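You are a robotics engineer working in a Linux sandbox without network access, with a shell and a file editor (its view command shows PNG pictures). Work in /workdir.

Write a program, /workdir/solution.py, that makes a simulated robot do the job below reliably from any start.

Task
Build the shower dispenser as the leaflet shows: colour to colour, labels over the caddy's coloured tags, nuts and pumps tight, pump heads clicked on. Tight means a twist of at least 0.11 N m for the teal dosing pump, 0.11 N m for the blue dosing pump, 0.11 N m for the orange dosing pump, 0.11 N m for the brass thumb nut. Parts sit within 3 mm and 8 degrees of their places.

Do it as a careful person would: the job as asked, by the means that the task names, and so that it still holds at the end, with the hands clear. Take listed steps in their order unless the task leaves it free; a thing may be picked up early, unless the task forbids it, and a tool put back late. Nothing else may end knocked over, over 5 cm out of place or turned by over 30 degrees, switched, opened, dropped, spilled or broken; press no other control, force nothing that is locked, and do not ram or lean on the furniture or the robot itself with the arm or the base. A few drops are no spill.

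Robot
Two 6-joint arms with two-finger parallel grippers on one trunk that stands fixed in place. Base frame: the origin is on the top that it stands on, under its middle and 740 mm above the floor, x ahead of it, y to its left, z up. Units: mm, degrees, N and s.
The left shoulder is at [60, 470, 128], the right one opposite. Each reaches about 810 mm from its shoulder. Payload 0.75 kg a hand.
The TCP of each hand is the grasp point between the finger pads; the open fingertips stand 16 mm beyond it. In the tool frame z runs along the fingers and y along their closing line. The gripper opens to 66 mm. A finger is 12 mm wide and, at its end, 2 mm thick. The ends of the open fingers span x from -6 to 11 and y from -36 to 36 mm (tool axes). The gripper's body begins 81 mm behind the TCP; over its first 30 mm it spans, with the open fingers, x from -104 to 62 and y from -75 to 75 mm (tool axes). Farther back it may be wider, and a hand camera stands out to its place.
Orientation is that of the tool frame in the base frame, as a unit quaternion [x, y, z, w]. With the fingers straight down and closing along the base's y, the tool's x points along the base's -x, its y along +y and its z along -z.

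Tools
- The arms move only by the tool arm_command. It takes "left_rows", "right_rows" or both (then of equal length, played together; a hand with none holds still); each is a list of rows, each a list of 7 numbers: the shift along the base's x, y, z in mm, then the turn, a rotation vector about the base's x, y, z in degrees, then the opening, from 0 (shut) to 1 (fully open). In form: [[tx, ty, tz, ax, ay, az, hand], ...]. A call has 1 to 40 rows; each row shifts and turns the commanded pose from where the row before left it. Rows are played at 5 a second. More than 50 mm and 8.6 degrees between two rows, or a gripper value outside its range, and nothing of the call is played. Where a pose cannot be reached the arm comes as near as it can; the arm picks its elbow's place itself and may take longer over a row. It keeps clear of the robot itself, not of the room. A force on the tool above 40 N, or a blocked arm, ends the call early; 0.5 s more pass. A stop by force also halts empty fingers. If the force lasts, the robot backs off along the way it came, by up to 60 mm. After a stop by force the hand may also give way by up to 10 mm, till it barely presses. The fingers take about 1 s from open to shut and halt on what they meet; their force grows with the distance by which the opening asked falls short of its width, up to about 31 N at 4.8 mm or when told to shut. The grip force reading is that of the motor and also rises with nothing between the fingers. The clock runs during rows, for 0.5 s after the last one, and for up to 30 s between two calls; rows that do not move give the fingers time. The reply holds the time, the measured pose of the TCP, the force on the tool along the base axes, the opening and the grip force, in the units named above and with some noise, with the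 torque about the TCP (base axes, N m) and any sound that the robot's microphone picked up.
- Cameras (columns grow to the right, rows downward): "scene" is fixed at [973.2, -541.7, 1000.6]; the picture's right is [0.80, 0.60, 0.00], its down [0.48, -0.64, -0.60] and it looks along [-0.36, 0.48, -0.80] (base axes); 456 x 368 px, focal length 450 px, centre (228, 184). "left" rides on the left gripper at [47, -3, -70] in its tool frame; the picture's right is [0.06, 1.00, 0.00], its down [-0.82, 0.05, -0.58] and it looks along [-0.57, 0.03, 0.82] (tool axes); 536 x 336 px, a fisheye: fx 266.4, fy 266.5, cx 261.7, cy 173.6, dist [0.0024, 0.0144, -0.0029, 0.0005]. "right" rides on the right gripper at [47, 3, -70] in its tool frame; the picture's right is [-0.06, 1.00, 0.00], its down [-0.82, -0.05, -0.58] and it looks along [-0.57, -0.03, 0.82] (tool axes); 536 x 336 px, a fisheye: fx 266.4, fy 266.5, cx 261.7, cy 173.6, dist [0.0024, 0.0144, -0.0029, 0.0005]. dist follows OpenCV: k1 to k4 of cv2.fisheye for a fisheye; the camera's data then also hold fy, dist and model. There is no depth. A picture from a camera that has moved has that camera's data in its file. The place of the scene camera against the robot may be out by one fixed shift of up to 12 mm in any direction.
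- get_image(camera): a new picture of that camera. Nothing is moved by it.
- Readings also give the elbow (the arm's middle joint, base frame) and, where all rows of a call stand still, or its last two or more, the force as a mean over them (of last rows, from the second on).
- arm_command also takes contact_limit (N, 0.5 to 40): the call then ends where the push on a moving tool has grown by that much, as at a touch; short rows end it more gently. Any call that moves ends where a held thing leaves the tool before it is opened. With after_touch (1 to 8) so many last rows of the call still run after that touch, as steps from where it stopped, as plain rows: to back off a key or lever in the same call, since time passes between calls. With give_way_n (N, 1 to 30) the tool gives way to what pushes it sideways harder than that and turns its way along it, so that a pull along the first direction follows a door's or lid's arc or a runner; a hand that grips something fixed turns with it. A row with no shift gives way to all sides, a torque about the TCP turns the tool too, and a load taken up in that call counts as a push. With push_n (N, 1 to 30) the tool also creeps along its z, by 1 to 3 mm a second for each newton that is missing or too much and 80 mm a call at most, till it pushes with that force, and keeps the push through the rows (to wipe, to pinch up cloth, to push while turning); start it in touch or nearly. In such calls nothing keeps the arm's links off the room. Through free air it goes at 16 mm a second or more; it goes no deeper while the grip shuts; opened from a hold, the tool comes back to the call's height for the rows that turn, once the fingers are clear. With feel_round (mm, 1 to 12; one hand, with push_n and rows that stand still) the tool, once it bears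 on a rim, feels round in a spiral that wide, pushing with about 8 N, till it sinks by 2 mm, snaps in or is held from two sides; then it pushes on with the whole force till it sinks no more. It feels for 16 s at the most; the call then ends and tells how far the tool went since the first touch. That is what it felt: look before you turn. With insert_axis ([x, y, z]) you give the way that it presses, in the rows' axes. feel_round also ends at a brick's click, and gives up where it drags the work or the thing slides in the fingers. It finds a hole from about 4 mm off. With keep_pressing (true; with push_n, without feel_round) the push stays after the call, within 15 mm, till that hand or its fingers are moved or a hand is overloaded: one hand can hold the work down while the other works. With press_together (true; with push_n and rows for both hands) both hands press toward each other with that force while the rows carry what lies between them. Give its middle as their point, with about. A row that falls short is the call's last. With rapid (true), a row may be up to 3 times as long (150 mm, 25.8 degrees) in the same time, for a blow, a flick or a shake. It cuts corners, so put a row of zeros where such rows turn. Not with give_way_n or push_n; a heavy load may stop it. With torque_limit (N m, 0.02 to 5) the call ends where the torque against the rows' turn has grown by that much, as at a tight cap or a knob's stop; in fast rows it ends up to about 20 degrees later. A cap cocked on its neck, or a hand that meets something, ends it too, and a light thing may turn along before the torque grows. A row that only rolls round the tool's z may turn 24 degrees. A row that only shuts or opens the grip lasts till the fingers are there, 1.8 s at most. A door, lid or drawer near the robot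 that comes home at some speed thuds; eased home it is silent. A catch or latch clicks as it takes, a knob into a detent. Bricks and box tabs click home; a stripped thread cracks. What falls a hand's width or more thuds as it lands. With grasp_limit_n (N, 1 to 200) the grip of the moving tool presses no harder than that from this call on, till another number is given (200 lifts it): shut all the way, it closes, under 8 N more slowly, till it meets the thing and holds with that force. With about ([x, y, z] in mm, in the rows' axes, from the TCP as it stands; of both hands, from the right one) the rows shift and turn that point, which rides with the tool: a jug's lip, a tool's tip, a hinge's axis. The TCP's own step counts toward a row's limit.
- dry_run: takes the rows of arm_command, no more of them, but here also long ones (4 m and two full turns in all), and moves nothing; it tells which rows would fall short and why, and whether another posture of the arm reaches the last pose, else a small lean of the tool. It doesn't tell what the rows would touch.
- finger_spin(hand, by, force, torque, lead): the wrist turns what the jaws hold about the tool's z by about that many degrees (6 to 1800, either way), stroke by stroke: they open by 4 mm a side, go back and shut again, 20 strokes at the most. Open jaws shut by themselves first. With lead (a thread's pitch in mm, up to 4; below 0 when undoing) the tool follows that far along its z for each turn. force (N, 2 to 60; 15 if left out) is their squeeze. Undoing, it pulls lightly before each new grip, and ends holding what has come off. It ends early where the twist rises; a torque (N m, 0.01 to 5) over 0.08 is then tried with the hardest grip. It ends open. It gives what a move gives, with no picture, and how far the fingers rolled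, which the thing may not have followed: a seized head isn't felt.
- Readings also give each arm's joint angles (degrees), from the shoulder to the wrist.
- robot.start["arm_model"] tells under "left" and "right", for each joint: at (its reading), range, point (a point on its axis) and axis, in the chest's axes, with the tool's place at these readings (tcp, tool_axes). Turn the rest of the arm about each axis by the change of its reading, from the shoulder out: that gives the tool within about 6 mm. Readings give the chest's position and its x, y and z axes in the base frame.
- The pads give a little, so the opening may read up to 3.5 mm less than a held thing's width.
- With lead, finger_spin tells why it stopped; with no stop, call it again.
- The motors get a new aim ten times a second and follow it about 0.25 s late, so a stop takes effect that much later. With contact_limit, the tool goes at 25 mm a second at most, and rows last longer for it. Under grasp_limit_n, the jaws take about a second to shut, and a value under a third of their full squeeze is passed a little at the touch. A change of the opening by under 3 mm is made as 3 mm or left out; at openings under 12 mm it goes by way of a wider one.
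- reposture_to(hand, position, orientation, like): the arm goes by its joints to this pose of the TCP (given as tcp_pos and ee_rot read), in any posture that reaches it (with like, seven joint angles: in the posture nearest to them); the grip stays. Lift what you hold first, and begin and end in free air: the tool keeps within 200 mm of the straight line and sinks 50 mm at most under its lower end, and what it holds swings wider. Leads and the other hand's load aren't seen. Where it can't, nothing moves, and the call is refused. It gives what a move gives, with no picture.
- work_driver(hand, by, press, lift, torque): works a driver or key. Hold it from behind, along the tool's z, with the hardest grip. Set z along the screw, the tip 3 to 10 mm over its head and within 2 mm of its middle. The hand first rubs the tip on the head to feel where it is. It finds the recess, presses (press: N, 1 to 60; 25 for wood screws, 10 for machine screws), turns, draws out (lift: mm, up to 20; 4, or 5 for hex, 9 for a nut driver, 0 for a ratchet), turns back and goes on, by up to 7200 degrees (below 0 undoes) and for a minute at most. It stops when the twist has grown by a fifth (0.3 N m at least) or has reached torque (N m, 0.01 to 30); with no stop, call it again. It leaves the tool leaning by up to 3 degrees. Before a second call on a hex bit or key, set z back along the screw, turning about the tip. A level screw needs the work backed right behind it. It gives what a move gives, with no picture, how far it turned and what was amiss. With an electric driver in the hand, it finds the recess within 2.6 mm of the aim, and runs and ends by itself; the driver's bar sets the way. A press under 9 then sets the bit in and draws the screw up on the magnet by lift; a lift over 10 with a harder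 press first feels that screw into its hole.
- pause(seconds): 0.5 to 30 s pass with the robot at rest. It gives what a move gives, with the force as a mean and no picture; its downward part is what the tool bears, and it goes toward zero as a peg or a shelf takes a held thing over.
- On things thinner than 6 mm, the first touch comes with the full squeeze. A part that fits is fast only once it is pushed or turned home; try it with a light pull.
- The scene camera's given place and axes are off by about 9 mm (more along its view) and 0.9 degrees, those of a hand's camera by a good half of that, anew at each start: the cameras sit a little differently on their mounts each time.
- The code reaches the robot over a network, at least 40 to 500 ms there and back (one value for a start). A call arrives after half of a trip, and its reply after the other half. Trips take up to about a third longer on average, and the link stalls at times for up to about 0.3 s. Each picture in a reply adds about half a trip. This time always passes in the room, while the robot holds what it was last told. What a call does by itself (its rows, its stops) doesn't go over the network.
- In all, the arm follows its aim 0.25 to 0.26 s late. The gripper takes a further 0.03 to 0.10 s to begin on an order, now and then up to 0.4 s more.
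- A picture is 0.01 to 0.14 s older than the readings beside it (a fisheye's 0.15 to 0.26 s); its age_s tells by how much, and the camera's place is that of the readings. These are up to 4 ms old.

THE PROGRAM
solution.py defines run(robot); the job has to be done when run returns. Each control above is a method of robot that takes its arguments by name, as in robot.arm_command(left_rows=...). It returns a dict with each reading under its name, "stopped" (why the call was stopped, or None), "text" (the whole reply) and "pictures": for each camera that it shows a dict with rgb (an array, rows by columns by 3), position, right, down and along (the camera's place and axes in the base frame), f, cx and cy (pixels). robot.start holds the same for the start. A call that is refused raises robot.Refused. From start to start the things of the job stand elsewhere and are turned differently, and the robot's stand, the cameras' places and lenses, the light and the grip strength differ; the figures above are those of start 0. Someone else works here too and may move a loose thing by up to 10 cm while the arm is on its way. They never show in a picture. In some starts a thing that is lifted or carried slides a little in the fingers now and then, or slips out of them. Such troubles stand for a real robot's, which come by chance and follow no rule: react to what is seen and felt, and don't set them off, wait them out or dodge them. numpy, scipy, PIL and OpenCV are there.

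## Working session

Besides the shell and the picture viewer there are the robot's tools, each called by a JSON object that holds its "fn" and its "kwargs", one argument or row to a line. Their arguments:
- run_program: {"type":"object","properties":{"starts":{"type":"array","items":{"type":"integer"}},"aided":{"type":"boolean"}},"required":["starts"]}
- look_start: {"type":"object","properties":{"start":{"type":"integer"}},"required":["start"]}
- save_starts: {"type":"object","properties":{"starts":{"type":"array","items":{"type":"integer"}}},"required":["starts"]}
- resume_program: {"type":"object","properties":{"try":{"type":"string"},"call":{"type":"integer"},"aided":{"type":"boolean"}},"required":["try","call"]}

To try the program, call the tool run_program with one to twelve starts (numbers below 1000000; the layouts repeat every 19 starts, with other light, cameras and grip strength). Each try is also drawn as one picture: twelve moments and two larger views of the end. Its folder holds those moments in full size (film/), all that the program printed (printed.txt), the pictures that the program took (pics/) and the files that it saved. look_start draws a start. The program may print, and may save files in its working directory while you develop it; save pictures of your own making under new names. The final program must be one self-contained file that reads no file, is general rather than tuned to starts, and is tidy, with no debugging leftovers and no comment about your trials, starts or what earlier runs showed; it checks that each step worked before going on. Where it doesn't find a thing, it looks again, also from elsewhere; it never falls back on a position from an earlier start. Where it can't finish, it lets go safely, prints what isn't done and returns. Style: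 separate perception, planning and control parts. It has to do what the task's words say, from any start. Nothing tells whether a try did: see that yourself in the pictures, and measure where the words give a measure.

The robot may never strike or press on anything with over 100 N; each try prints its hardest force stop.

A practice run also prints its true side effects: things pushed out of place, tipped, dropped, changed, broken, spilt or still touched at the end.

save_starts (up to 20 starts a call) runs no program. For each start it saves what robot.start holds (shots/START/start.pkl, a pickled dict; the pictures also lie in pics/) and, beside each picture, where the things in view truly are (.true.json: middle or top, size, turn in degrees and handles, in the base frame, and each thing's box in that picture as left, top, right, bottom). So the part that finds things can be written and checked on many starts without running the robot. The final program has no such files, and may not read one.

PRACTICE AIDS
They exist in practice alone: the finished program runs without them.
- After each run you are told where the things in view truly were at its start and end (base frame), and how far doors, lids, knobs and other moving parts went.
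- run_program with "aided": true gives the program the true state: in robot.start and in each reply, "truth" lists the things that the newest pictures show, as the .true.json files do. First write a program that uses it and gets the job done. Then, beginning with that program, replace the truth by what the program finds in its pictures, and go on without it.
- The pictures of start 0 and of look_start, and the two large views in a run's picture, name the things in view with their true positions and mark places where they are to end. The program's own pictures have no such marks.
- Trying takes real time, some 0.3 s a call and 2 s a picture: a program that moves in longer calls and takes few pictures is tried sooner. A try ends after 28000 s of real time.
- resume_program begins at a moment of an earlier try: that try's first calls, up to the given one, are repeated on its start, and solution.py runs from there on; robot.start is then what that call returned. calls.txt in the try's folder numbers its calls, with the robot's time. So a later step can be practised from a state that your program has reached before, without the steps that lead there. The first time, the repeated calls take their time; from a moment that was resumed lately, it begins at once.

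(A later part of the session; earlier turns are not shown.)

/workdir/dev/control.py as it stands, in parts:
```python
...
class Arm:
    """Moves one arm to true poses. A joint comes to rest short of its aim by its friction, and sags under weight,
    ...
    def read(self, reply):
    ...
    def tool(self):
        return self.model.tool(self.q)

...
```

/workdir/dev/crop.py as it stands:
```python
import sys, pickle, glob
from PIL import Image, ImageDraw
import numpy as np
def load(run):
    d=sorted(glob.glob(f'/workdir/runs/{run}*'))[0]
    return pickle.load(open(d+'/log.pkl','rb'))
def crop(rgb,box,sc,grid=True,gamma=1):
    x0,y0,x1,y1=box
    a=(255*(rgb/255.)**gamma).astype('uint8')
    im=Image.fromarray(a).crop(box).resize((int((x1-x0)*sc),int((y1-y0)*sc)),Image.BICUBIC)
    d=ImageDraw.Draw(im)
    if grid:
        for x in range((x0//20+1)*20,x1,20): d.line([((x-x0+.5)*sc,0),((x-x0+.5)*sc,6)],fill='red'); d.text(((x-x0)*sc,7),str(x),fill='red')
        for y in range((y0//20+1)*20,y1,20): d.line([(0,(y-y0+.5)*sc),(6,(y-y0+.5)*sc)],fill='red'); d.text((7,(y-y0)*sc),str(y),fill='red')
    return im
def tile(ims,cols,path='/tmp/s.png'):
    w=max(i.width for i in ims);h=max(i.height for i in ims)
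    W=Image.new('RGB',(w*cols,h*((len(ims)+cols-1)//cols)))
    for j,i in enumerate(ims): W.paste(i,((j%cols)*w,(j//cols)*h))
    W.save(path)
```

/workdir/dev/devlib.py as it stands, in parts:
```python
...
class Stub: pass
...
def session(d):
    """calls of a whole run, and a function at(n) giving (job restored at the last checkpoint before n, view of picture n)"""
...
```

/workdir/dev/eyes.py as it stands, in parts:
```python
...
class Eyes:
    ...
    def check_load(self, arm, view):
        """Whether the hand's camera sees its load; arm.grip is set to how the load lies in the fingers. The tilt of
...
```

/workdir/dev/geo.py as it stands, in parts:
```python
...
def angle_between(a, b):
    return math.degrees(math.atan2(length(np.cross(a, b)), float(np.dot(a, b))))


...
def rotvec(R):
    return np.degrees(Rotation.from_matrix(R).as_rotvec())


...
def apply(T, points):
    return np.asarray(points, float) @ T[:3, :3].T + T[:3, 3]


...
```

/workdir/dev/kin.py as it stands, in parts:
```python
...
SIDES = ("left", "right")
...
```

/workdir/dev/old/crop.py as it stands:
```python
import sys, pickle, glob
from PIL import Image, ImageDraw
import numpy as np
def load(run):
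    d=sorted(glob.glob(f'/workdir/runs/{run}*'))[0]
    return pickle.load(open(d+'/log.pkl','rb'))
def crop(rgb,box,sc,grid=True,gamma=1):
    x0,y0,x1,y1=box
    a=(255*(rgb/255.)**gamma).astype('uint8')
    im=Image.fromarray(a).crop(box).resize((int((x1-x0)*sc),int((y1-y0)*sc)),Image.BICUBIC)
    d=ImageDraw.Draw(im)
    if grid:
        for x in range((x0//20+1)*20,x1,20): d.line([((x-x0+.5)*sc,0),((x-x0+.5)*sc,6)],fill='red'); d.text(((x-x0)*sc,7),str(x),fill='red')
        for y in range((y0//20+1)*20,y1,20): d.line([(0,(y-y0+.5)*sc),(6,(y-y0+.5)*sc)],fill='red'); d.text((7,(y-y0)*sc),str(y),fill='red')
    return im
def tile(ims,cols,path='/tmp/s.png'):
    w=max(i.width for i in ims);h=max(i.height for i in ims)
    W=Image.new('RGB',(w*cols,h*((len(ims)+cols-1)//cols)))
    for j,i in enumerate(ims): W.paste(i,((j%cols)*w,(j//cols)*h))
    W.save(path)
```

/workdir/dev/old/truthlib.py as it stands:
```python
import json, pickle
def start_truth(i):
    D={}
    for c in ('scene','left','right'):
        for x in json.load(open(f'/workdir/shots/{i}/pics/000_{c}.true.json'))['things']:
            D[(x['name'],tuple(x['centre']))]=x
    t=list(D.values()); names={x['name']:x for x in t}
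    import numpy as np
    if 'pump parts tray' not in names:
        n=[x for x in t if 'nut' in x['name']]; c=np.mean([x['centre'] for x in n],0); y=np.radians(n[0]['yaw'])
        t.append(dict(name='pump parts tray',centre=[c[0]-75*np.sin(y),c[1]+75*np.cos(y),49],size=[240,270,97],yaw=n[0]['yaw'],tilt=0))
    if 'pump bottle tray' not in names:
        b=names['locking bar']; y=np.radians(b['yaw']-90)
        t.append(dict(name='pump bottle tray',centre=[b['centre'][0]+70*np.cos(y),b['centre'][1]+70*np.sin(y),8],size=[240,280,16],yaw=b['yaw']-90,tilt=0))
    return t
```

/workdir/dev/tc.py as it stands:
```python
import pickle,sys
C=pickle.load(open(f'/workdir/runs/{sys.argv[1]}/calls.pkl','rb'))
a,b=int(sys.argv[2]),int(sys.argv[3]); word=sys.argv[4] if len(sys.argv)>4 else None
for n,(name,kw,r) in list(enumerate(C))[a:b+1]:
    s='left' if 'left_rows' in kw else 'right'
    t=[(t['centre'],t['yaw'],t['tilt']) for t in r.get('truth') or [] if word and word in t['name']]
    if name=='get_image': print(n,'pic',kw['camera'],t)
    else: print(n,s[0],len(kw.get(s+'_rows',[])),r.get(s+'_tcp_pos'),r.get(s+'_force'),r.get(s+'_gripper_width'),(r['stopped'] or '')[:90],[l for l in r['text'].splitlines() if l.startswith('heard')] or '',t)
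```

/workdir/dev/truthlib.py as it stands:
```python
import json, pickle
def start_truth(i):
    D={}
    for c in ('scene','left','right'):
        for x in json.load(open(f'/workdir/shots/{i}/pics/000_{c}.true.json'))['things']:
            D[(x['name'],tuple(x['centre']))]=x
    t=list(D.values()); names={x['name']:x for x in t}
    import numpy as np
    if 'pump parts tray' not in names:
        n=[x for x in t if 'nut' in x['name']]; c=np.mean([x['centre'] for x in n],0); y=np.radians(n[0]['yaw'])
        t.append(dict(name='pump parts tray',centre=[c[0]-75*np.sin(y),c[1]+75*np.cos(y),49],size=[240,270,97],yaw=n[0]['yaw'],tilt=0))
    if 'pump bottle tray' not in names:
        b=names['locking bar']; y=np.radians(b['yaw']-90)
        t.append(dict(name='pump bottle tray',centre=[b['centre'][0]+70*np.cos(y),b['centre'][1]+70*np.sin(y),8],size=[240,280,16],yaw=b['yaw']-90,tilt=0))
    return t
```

```bash
cd /workdir/dev; python tc.py 025_start1 702 718 "teal dosing"; python tc.py 025_start1 1027 1051 "blue pump head"; python tc.py 025_start1 996 1006 "teal pump head"; python tc.py 025_start1 700 716 "parts tray" | awk '{print $1,$(NF-4),$(NF-3),$(NF-2),$(NF-1)}' | tr '\n' ';'
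```

```text
702 pic left [([311.0, 346.0, 15.0], 96.0, 88)]
703 l 6 [308.0, 290.4, 48.5] [0.5, -1.3, 1.5] 48.1   [([311.0, 346.0, 15.0], 96.0, 88)]
704 l 7 [313.8, 308.5, 22.6] [-0.1, -1.4, 2.4] 48.1   [([311.0, 346.0, 15.0], 96.0, 88)]
705 l 3 [313.8, 308.5, 22.5] [-0.9, -0.8, 8.0] 48.1   [([311.0, 346.0, 15.0], 96.0, 88)]
706 l 3 [313.8, 308.5, 22.5] [-4.7, 1.1, 11.2] 48.1   [([311.0, 346.0, 15.0], 96.0, 88)]
707 l 3 [313.8, 308.5, 22.4] [-2.8, 2.5, 13.2] 48.1   [([311.0, 346.0, 15.0], 96.0, 88)]
708 l 3 [313.8, 308.5, 22.4] [-5.0, 2.5, 16.6] 48.4   [([311.0, 346.0, 15.0], 96.0, 88)]
709 l 3 [313.9, 308.7, 22.4] [-6.4, 2.1, 19.4] 48.4   [([311.0, 346.0, 15.0], 96.0, 88)]
710 l 3 [313.9, 308.7, 22.3] [-8.8, 4.4, 22.8] 48.4   [([311.0, 346.0, 15.0], 96.0, 88)]
711 l 3 [313.9, 308.7, 22.2] [-7.1, 5.5, 21.9] 48.4   [([311.0, 346.0, 15.0], 96.0, 88)]
712 l 3 [314.0, 308.8, 22.2] [-8.4, 7.0, 24.7] 48.4   [([311.0, 346.0, 15.0], 96.0, 88)]
713 l 3 [314.0, 308.9, 22.1] [-9.0, 6.9, 29.3] 48.4   [([311.0, 346.0, 15.0], 96.0, 88)]
714 l 3 [314.1, 309.0, 22.1] [-10.6, 11.4, 29.3] 48.4   [([311.0, 346.0, 15.0], 96.0, 88)]
715 l 2 [310.7, 308.1, 21.2] [2.0, -1.8, 4.0] 39.1 stopped in row 1 (left hand): the force on the tool passed its limit at 47 N (the readings  [([302.0, 344.0, 16.0], -175.0, 89)]
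716 l 2 [312.9, 308.3, 22.2] [3.3, -1.0, 3.2] 48.1   [([301.0, 344.0, 15.0], -176.0, 89)]
717 l 2 [312.9, 308.3, 22.2] [2.2, -0.3, 2.7] 48.1   [([301.0, 344.0, 15.0], -176.0, 89)]
718 l 8 [299.8, 281.4, 67.4] [0.4, -0.2, -3.2] 48.7   [([300.0, 344.0, 15.0], -176.0, 88)]
1027 r 16 [341.4, -470.1, 319.3] [2.5, 0.7, 2.8] 29.9   [([517.0, 345.0, 13.0], -31.0, 0)]
1028 l 13 [541.9, 359.7, 76.4] [-8.7, 1.2, -1.2] 38.9   [([517.0, 345.0, 13.0], -31.0, 0)]
1029 pic left [([517.0, 345.0, 13.0], -31.0, 0)]
1030 l 6 [531.8, 364.0, 48.9] [7.5, -1.0, -1.8] 38.9   [([517.0, 345.0, 13.0], -31.0, 0)]
1031 l 6 [527.3, 357.8, 23.4] [2.0, 0.8, 2.0] 38.9   [([517.0, 345.0, 13.0], -31.0, 0)]
1032 l 3 [525.5, 357.4, 22.5] [1.0, -0.6, 1.3] 38.9   [([517.0, 345.0, 13.0], -31.0, 0)]
1033 l 2 [524.4, 356.8, 22.7] [4.8, 2.4, 3.7] 22.0   [([517.0, 345.0, 13.0], -30.0, 0)]
1034 l 6 [522.4, 356.9, 40.3] [1.4, 0.4, -2.7] 22.0   [([514.0, 345.0, 31.0], -30.0, 0)]
1035 pic left [([515.0, 345.0, 31.0], -30.0, 0)]
1036 l 39 [317.0, -8.9, 200.2] [3.5, -8.7, 2.7] 21.8   [([330.0, -13.0, 190.0], 81.0, 2)]
1037 pic left [([330.0, -13.0, 190.0], 81.0, 2)]
1038 l 6 [302.5, 1.9, 188.3] [3.3, -7.4, 1.4] 21.8   [([316.0, -2.0, 179.0], 81.0, 3)]
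1039 pic left [([316.0, -2.0, 179.0], 81.0, 3)]
1040 l 6 [316.3, -10.0, 189.0] [-3.0, 6.8, -1.2] 21.8   [([330.0, -14.0, 180.0], 81.0, 5)]
1041 l 6 [316.7, -8.5, 179.8] [-0.3, -1.9, 1.2] 21.8   [([330.0, -13.0, 171.0], 81.0, 5)]
1042 l 3 [316.9, -8.9, 177.0] [1.4, -3.9, 2.1] 21.8   [([330.0, -13.0, 168.0], 81.0, 5)]
1043 l 5 [316.9, -8.4, 181.5] [-1.8, 6.1, -2.2] 21.8   [([331.0, -12.0, 172.0], 81.0, 5)]
1044 l 3 [317.3, -9.1, 182.8] [-2.9, 5.4, -2.7] 21.8   [([331.0, -13.0, 174.0], 81.0, 5)]
1045 pic scene [([331.0, -13.0, 174.0], 81.0, 5)]
1046 l 7 [319.7, -9.7, 175.3] [1.3, -3.0, 9.7] 21.8   [([333.0, -14.0, 167.0], 81.0, 6)]
1047 l 5 [319.7, -9.7, 175.4] [0.8, -3.0, 5.0] 21.8   [([333.0, -14.0, 167.0], 81.0, 6)]
1048 l 2 [319.8, -9.7, 175.4] [-0.7, 1.3, -0.8] 38.9   [([335.0, -14.0, 147.0], 81.0, 76)]
1049 l 8 [298.2, 0.3, 225.6] [0.6, -0.8, -2.8] 38.9   [([335.0, -14.0, 147.0], 81.0, 78)]
1050 pic left [([335.0, -14.0, 147.0], 81.0, 78)]
1051 pic scene [([335.0, -14.0, 147.0], 81.0, 78)]
996 l 6 [303.7, -74.4, 191.2] [-3.2, 10.0, -3.8] 21.8   [([318.0, -79.0, 180.0], 81.0, 2)]
997 l 6 [304.8, -73.7, 179.8] [1.0, -2.1, 1.5] 21.8   [([319.0, -78.0, 169.0], 81.0, 3)]
998 l 3 [305.9, -74.4, 179.0] [2.6, -8.9, 1.5] 21.8   [([320.0, -79.0, 168.0], 81.0, 3)]
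999 l 5 [305.7, -73.7, 180.8] [3.9, -11.6, 2.6] 21.8   [([320.0, -78.0, 170.0], 81.0, 3)]
1000 pic scene [([320.0, -78.0, 170.0], 81.0, 3)]
1001 l 6 [306.4, -73.8, 174.2] [3.5, -9.5, 3.9] 21.8   [([321.0, -78.0, 163.0], 81.0, 3)]
1002 l 5 [306.4, -73.7, 174.2] [1.0, -2.6, 0.3] 21.8   [([321.0, -78.0, 163.0], 81.0, 3)]
1003 l 2 [306.4, -73.7, 174.2] [1.6, -4.6, 0.4] 38.9   [([321.0, -78.0, 163.0], 81.0, 3)]
1004 l 8 [284.8, -62.0, 221.9] [-0.3, -1.2, -2.7] 38.9   [([321.0, -78.0, 163.0], 81.0, 3)]
1005 pic left [([321.0, -78.0, 163.0], 81.0, 3)]
1006 pic scene [([321.0, -78.0, 163.0], 81.0, 3)]
700 [([510.0, 320.0, 49.0], 90.0,;701 [([510.0, 320.0, 49.0], 90.0,;702 [([510.0, 320.0, 49.0], 90.0,;703 [([510.0, 320.0, 49.0], 90.0,;704 [([510.0, 320.0, 49.0], 90.0,;705 [([510.0, 320.0, 49.0], 90.0,;706 [([510.0, 320.0, 49.0], 90.0,;707 [([510.0, 320.0, 49.0], 90.0,;708 [([510.0, 320.0, 49.0], 90.0,;709 [([510.0, 320.0, 49.0], 90.0,;710 [([510.0, 320.0, 49.0], 90.0,;711 [([510.0, 320.0, 49.0], 90.0,;712 [([510.0, 320.0, 49.0], 90.0,;713 [([510.0, 320.0, 49.0], 90.0,;714 [([510.0, 320.0, 49.0], 90.0,;715 [([510.0, 320.0, 49.0], 90.0,;716 [([510.0, 320.0, 49.0], 90.0,;
```

```bash
cd /workdir/dev; cat > tg4.py <<'E'
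from devlib import *
import sys
# per carried part: tilt that the pick-time grip predicts at the hover, fitted grip's tilt, and the truth
for d in sys.argv[1:]:
    C,at=session(d); S=pickle.load(open(f'/workdir/runs/{d}/snaps.pkl','rb')); first=None; last=None
    L={int(l.split()[0][1:]):l for l in open(f'/workdir/runs/{d}/log.txt') if ' settled ' in l}
    for n in sorted(list(S)+list(L)):
        if n in S:
            st=pickle.loads(S[n]); A=[(a,s) for a,s in zip(st['arms'],SIDES) if a['load']]
            if not A: first=None; continue
            if first is None: first=A[0][0]['grip']; shown=0
        elif first is not None and not shown:
            m=min(k for k in S if k>n); st=pickle.loads(S[m]); A=[(a,s) for a,s in zip(st['arms'],SIDES) if a['load']]
            p=max(k for k in S if k<n); a,s=[(a,s) for a,s in zip(pickle.loads(S[p])['arms'],SIDES) if a['load']][0]
            r=Stub(); r.start=C[0][2]; arm=Arm(r,s); arm.model.errors=a['errors']; arm.read([c[2] for c in C[:n] if 'left_tcp_pos' in c[2]][-1])
            T=arm.tool()@first; j,v=at(p); j.eyes.check_load(v.arm,v); g=v.arm.grip
            print(d[-7:],n,a['load'].ljust(17),'pick-grip tilt %.1f'%angle_between(T[:3,2],Z),'shift',(apply(g,v.arm.load.kind.heart)-apply(first,v.arm.load.kind.heart)).round(1),'turn',rotvec(g[:3,:3]@first[:3,:3].T).round(1),L[n].split('||')[1].split('caddy')[0]); shown=1
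E
python tg4.py 025_start1 025_start2 025_start3 025_start6
```

```text
_start1 77 teal bottle       pick-grip tilt 2.3 shift [-0.5  1.2 -4.3] turn [-1.  -1.8 -0. ]  true [-65.5   0.   30. ] yaw 0 tilt 2 
_start1 450 blue bottle       pick-grip tilt 0.4 shift [ 0.3  0.1 -2.2] turn [-0.   0.2 -0.9]  true [-1.1  0.9 35. ] yaw 0 tilt 0 
_start1 474 orange bottle     pick-grip tilt 0.4 shift [-0.4  0.4 -1.9] turn [-0.3  0.2  0.1]  true [65.5 -0.  32. ] yaw 0 tilt 0 
_start1 507 locking bar       pick-grip tilt 0.7 shift [-0.5  0.1 -1.2] turn [ 0.  -0.4 -0.1]  true [  1.    0.1 137. ] yaw -180 tilt 0 
_start1 534 first nut         pick-grip tilt 0.6 shift [-1.1  0.   0.1] turn [-0.1  0.9  0.1]  true [-117.9   -1.4  138. ] yaw -149 tilt 1 
_start1 630 second nut        pick-grip tilt 0.8 shift [ 0.1 -0.1 -0.8] turn [0.6 0.7 1.1]  true [118.4  -1.5 134. ] yaw 97 tilt 1 
_start1 745 blue pump         pick-grip tilt 0.5 shift [ 3.  -0.  -2.8] turn [-0.1  0.3  0. ]  true [  1.    0.1 221.8] yaw -11 tilt 1 
_start1 826 orange pump       pick-grip tilt 1.0 shift [ 1.8 -0.2 -4.8] turn [-0.1  0.8 -0.6]  true [ 66.1   0.6 219.8] yaw -9 tilt 1 
_start1 909 teal pump         pick-grip tilt 0.4 shift [-0.1 -0.1  0.6] turn [-0.1  0.3  0.1]  true [-67.6  -1.6 222.8] yaw -119 tilt 1 
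_start1 1000 teal pump head    pick-grip tilt 2.2 shift [-1.1  0.   2.1] turn [-0.   1.7  1.1]  true [-66.2  -0.2 161. ] yaw 0 tilt 3 
_start1 1045 blue pump head    pick-grip tilt 5.3 shift [-2.   0.   0.3] turn [ 0.1 -5.2 -0.5]  true [ -0.3  -0.9 165. ] yaw 0 tilt 5 
_start1 1131 orange pump head  pick-grip tilt 0.4 shift [ 1.4  0.  -2.1] turn [-0.5 -0.4  0.4]  true [ 66.3   0.6 163. ] yaw 1 tilt 0 
_start2 79 teal bottle       pick-grip tilt 0.5 shift [-0.2 -0.  -1.8] turn [-0.4 -0.3  0.1]  true [-66.7  -0.7  33. ] yaw 0 tilt 1 
_start2 106 blue bottle       pick-grip tilt 0.3 shift [ 0.2 -0.4  1.8] turn [0.1 0.3 0. ]  true [-0.9  1.1 32. ] yaw 0 tilt 0 
_start2 137 orange bottle     pick-grip tilt 0.1 shift [ 0.8 -0.3 -1.7] turn [ 0.4  0.1 -0.4]  true [65.6 -0.1 32. ] yaw 0 tilt 1 
_start2 187 locking bar       pick-grip tilt 1.3 shift [-1.4 -0.4 -0.3] turn [-0.8 -0.4 -0.1]  true [  0.9  -1.1 135. ] yaw -1 tilt 1 
_start2 261 second nut        pick-grip tilt 2.4 shift [-0.3  0.  -1.8] turn [ 0.4  2.2 -0.1]  true [117.   -1.3 135. ] yaw 85 tilt 2 
_start2 357 first nut         pick-grip tilt 1.6 shift [ 1.6 -0.1 -1.4] turn [-2.1 -0.5 -0.2]  true [-117.4    0.4  131. ] yaw 105 tilt 2 
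_start2 467 teal pump         pick-grip tilt 0.4 shift [-0.3  0.2 -0.1] turn [ 0.3  0.5 -0.1]  true [-65.2  -1.6 225.8] yaw -65 tilt 0 
_start2 552 blue pump         pick-grip tilt 1.4 shift [-1.3  0.2  1.5] turn [ 0.4 -1.3 -0.3]  true [  1.   -0.  223.8] yaw -179 tilt 0 
_start2 633 orange pump       pick-grip tilt 3.7 shift [-0.5 -0.1 -0.1] turn [ 0.5  4.1 -1. ]  true [ 66.   -1.2 221.8] yaw -31 tilt 1 
_start2 710 teal pump head    pick-grip tilt 0.4 shift [ 0.4 -0.4  3.3] turn [-1.  -0.5  0.1]  true [-65.3   1.6 162. ] yaw 0 tilt 0 
_start2 761 blue pump head    pick-grip tilt 1.2 shift [-0.8  0.  -1.2] turn [ 1.1 -0.8 -1.6]  true [ -0.3   0.3 160. ] yaw -1 tilt 2 
_start2 821 orange pump head  pick-grip tilt 0.7 shift [ 1.4  0.  -1.8] turn [ 0.3 -0.8 -0.2]  true [ 65.6  -1.  161. ] yaw 0 tilt 1 
_start3 81 teal bottle       pick-grip tilt 1.1 shift [ 0.   0.3 -2.4] turn [-0.2 -0.7 -0.7]  true [-65.6  -0.1  32. ] yaw 0 tilt 1 
_start3 112 blue bottle       pick-grip tilt 0.2 shift [ 0.1 -0.   1. ] turn [ 0.2  0.4 -0.2]  true [ 0.9  1.1 32. ] yaw 0 tilt 0 
_start3 144 orange bottle     pick-grip tilt 0.0 shift [1.5 0.1 0.9] turn [-0.5  0.   0.7]  true [64.4  2.  29. ] yaw -2 tilt 0 
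_start3 177 locking bar       pick-grip tilt 0.2 shift [-0.   0.  -0.7] turn [-0.5  0.2  0.3]  true [  0.9   1.1 138. ] yaw -180 tilt 1 
_start3 213 second nut        pick-grip tilt 1.6 shift [ 0.4 -0.2  1.3] turn [ 0.5  1.6 -0.2]  true [117.1   0.3 136. ] yaw 121 tilt 1 
_start3 300 first nut         pick-grip tilt 1.1 shift [-0.1 -0.  -1. ] turn [-0.4 -1.2 -0.8]  true [-118.     0.6  132. ] yaw -139 tilt 1 
_start6 106 teal bottle       pick-grip tilt 0.8 shift [ 0.8 -0.2 -1.4] turn [ 0.1  0.4 -0.1]  true [-66.  -1.  33.] yaw 0 tilt 1 
_start6 136 blue bottle       pick-grip tilt 0.4 shift [-0.9 -0.2 -0.7] turn [ 0.2 -0.  -0.1]  true [-1.  0. 34.] yaw 0 tilt 0 
_start6 164 orange bottle     pick-grip tilt 1.2 shift [-1.   0.2 -1.6] turn [-0.3 -0.5 -0.4]  true [66.  0. 32.] yaw 0 tilt 0 
_start6 191 locking bar       pick-grip tilt 0.6 shift [-1.3 -0.1  3. ] turn [-0.2 -0.2  0.1]  true [  0.   0. 138.] yaw -180 tilt 1 
_start6 267 first nut         pick-grip tilt 1.8 shift [ 0.2 -0.1 -2.1] turn [-0.1  1.6 -0.4]  true [-118.    0.  134.] yaw 8 tilt 2 
_start6 337 second nut        pick-grip tilt 1.4 shift [ 0.2 -0.1 -1.1] turn [-0.6  0.9  0.1]  true [119.  -1. 133.] yaw 106 tilt 2 
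```

```bash
cd /workdir; ls; ls dev; wc -l dev/{geo,kin,shapes,things,room,camera,calib,eyes,plan,grasp,control,job}.py; ls -d */ | tail -30
```

```text
__pycache__
dev
pics
runs
shots
solution.py
start0
build.py
cache1.py
calib.py
cam0.py
camera.py
control.py
crop.py
devlib.py
e1.py
e2.py
e3.py
explore_lib.py
eyes.py
f1.py
f2.py
f3.py
f4.py
f5.py
f6.py
f7.py
fake.py
geo.py
grasp.py
job.py
kin.py
m1.py
m2.py
m3.py
m4.py
m5.py
m_a.py
m_b.py
m_id.py
m_survey.py
meas.py
mk.sh
old
plan.py
room.py
shapes.py
shapes0.py
sheet.py
spy.py
t1.py
t2.py
t3.py
t4.py
t5.py
t6.py
t7.py
t8.py
ta1.py
ta2.py
ta3.py
tb1.py
tb2.py
tb3.py
tb4.py
tb5.py
tc.py
tg1.py
tg2.py
tg3.py
tg4.py
things.py
things0.py
ti1.py
ti2.py
ti3.py
tj1.py
tk1.py
tm1.py
tn1.py
tn2.py
tn3.py
tp1.py
tp2.py
tp3.py
tp4.py
tp5.py
tp6.py
truthlib.py
ts1.py
ts2.py
tw1.py
tx.py
v1.py
   133 dev/geo.py
    79 dev/kin.py
    99 dev/shapes.py
   224 dev/things.py
    69 dev/room.py
   199 dev/camera.py
   103 dev/calib.py
   384 dev/eyes.py
   145 dev/plan.py
   212 dev/grasp.py
   168 dev/control.py
   640 dev/job.py
  2455 total
__pycache__/
dev/
pics/
runs/
shots/
start0/
```

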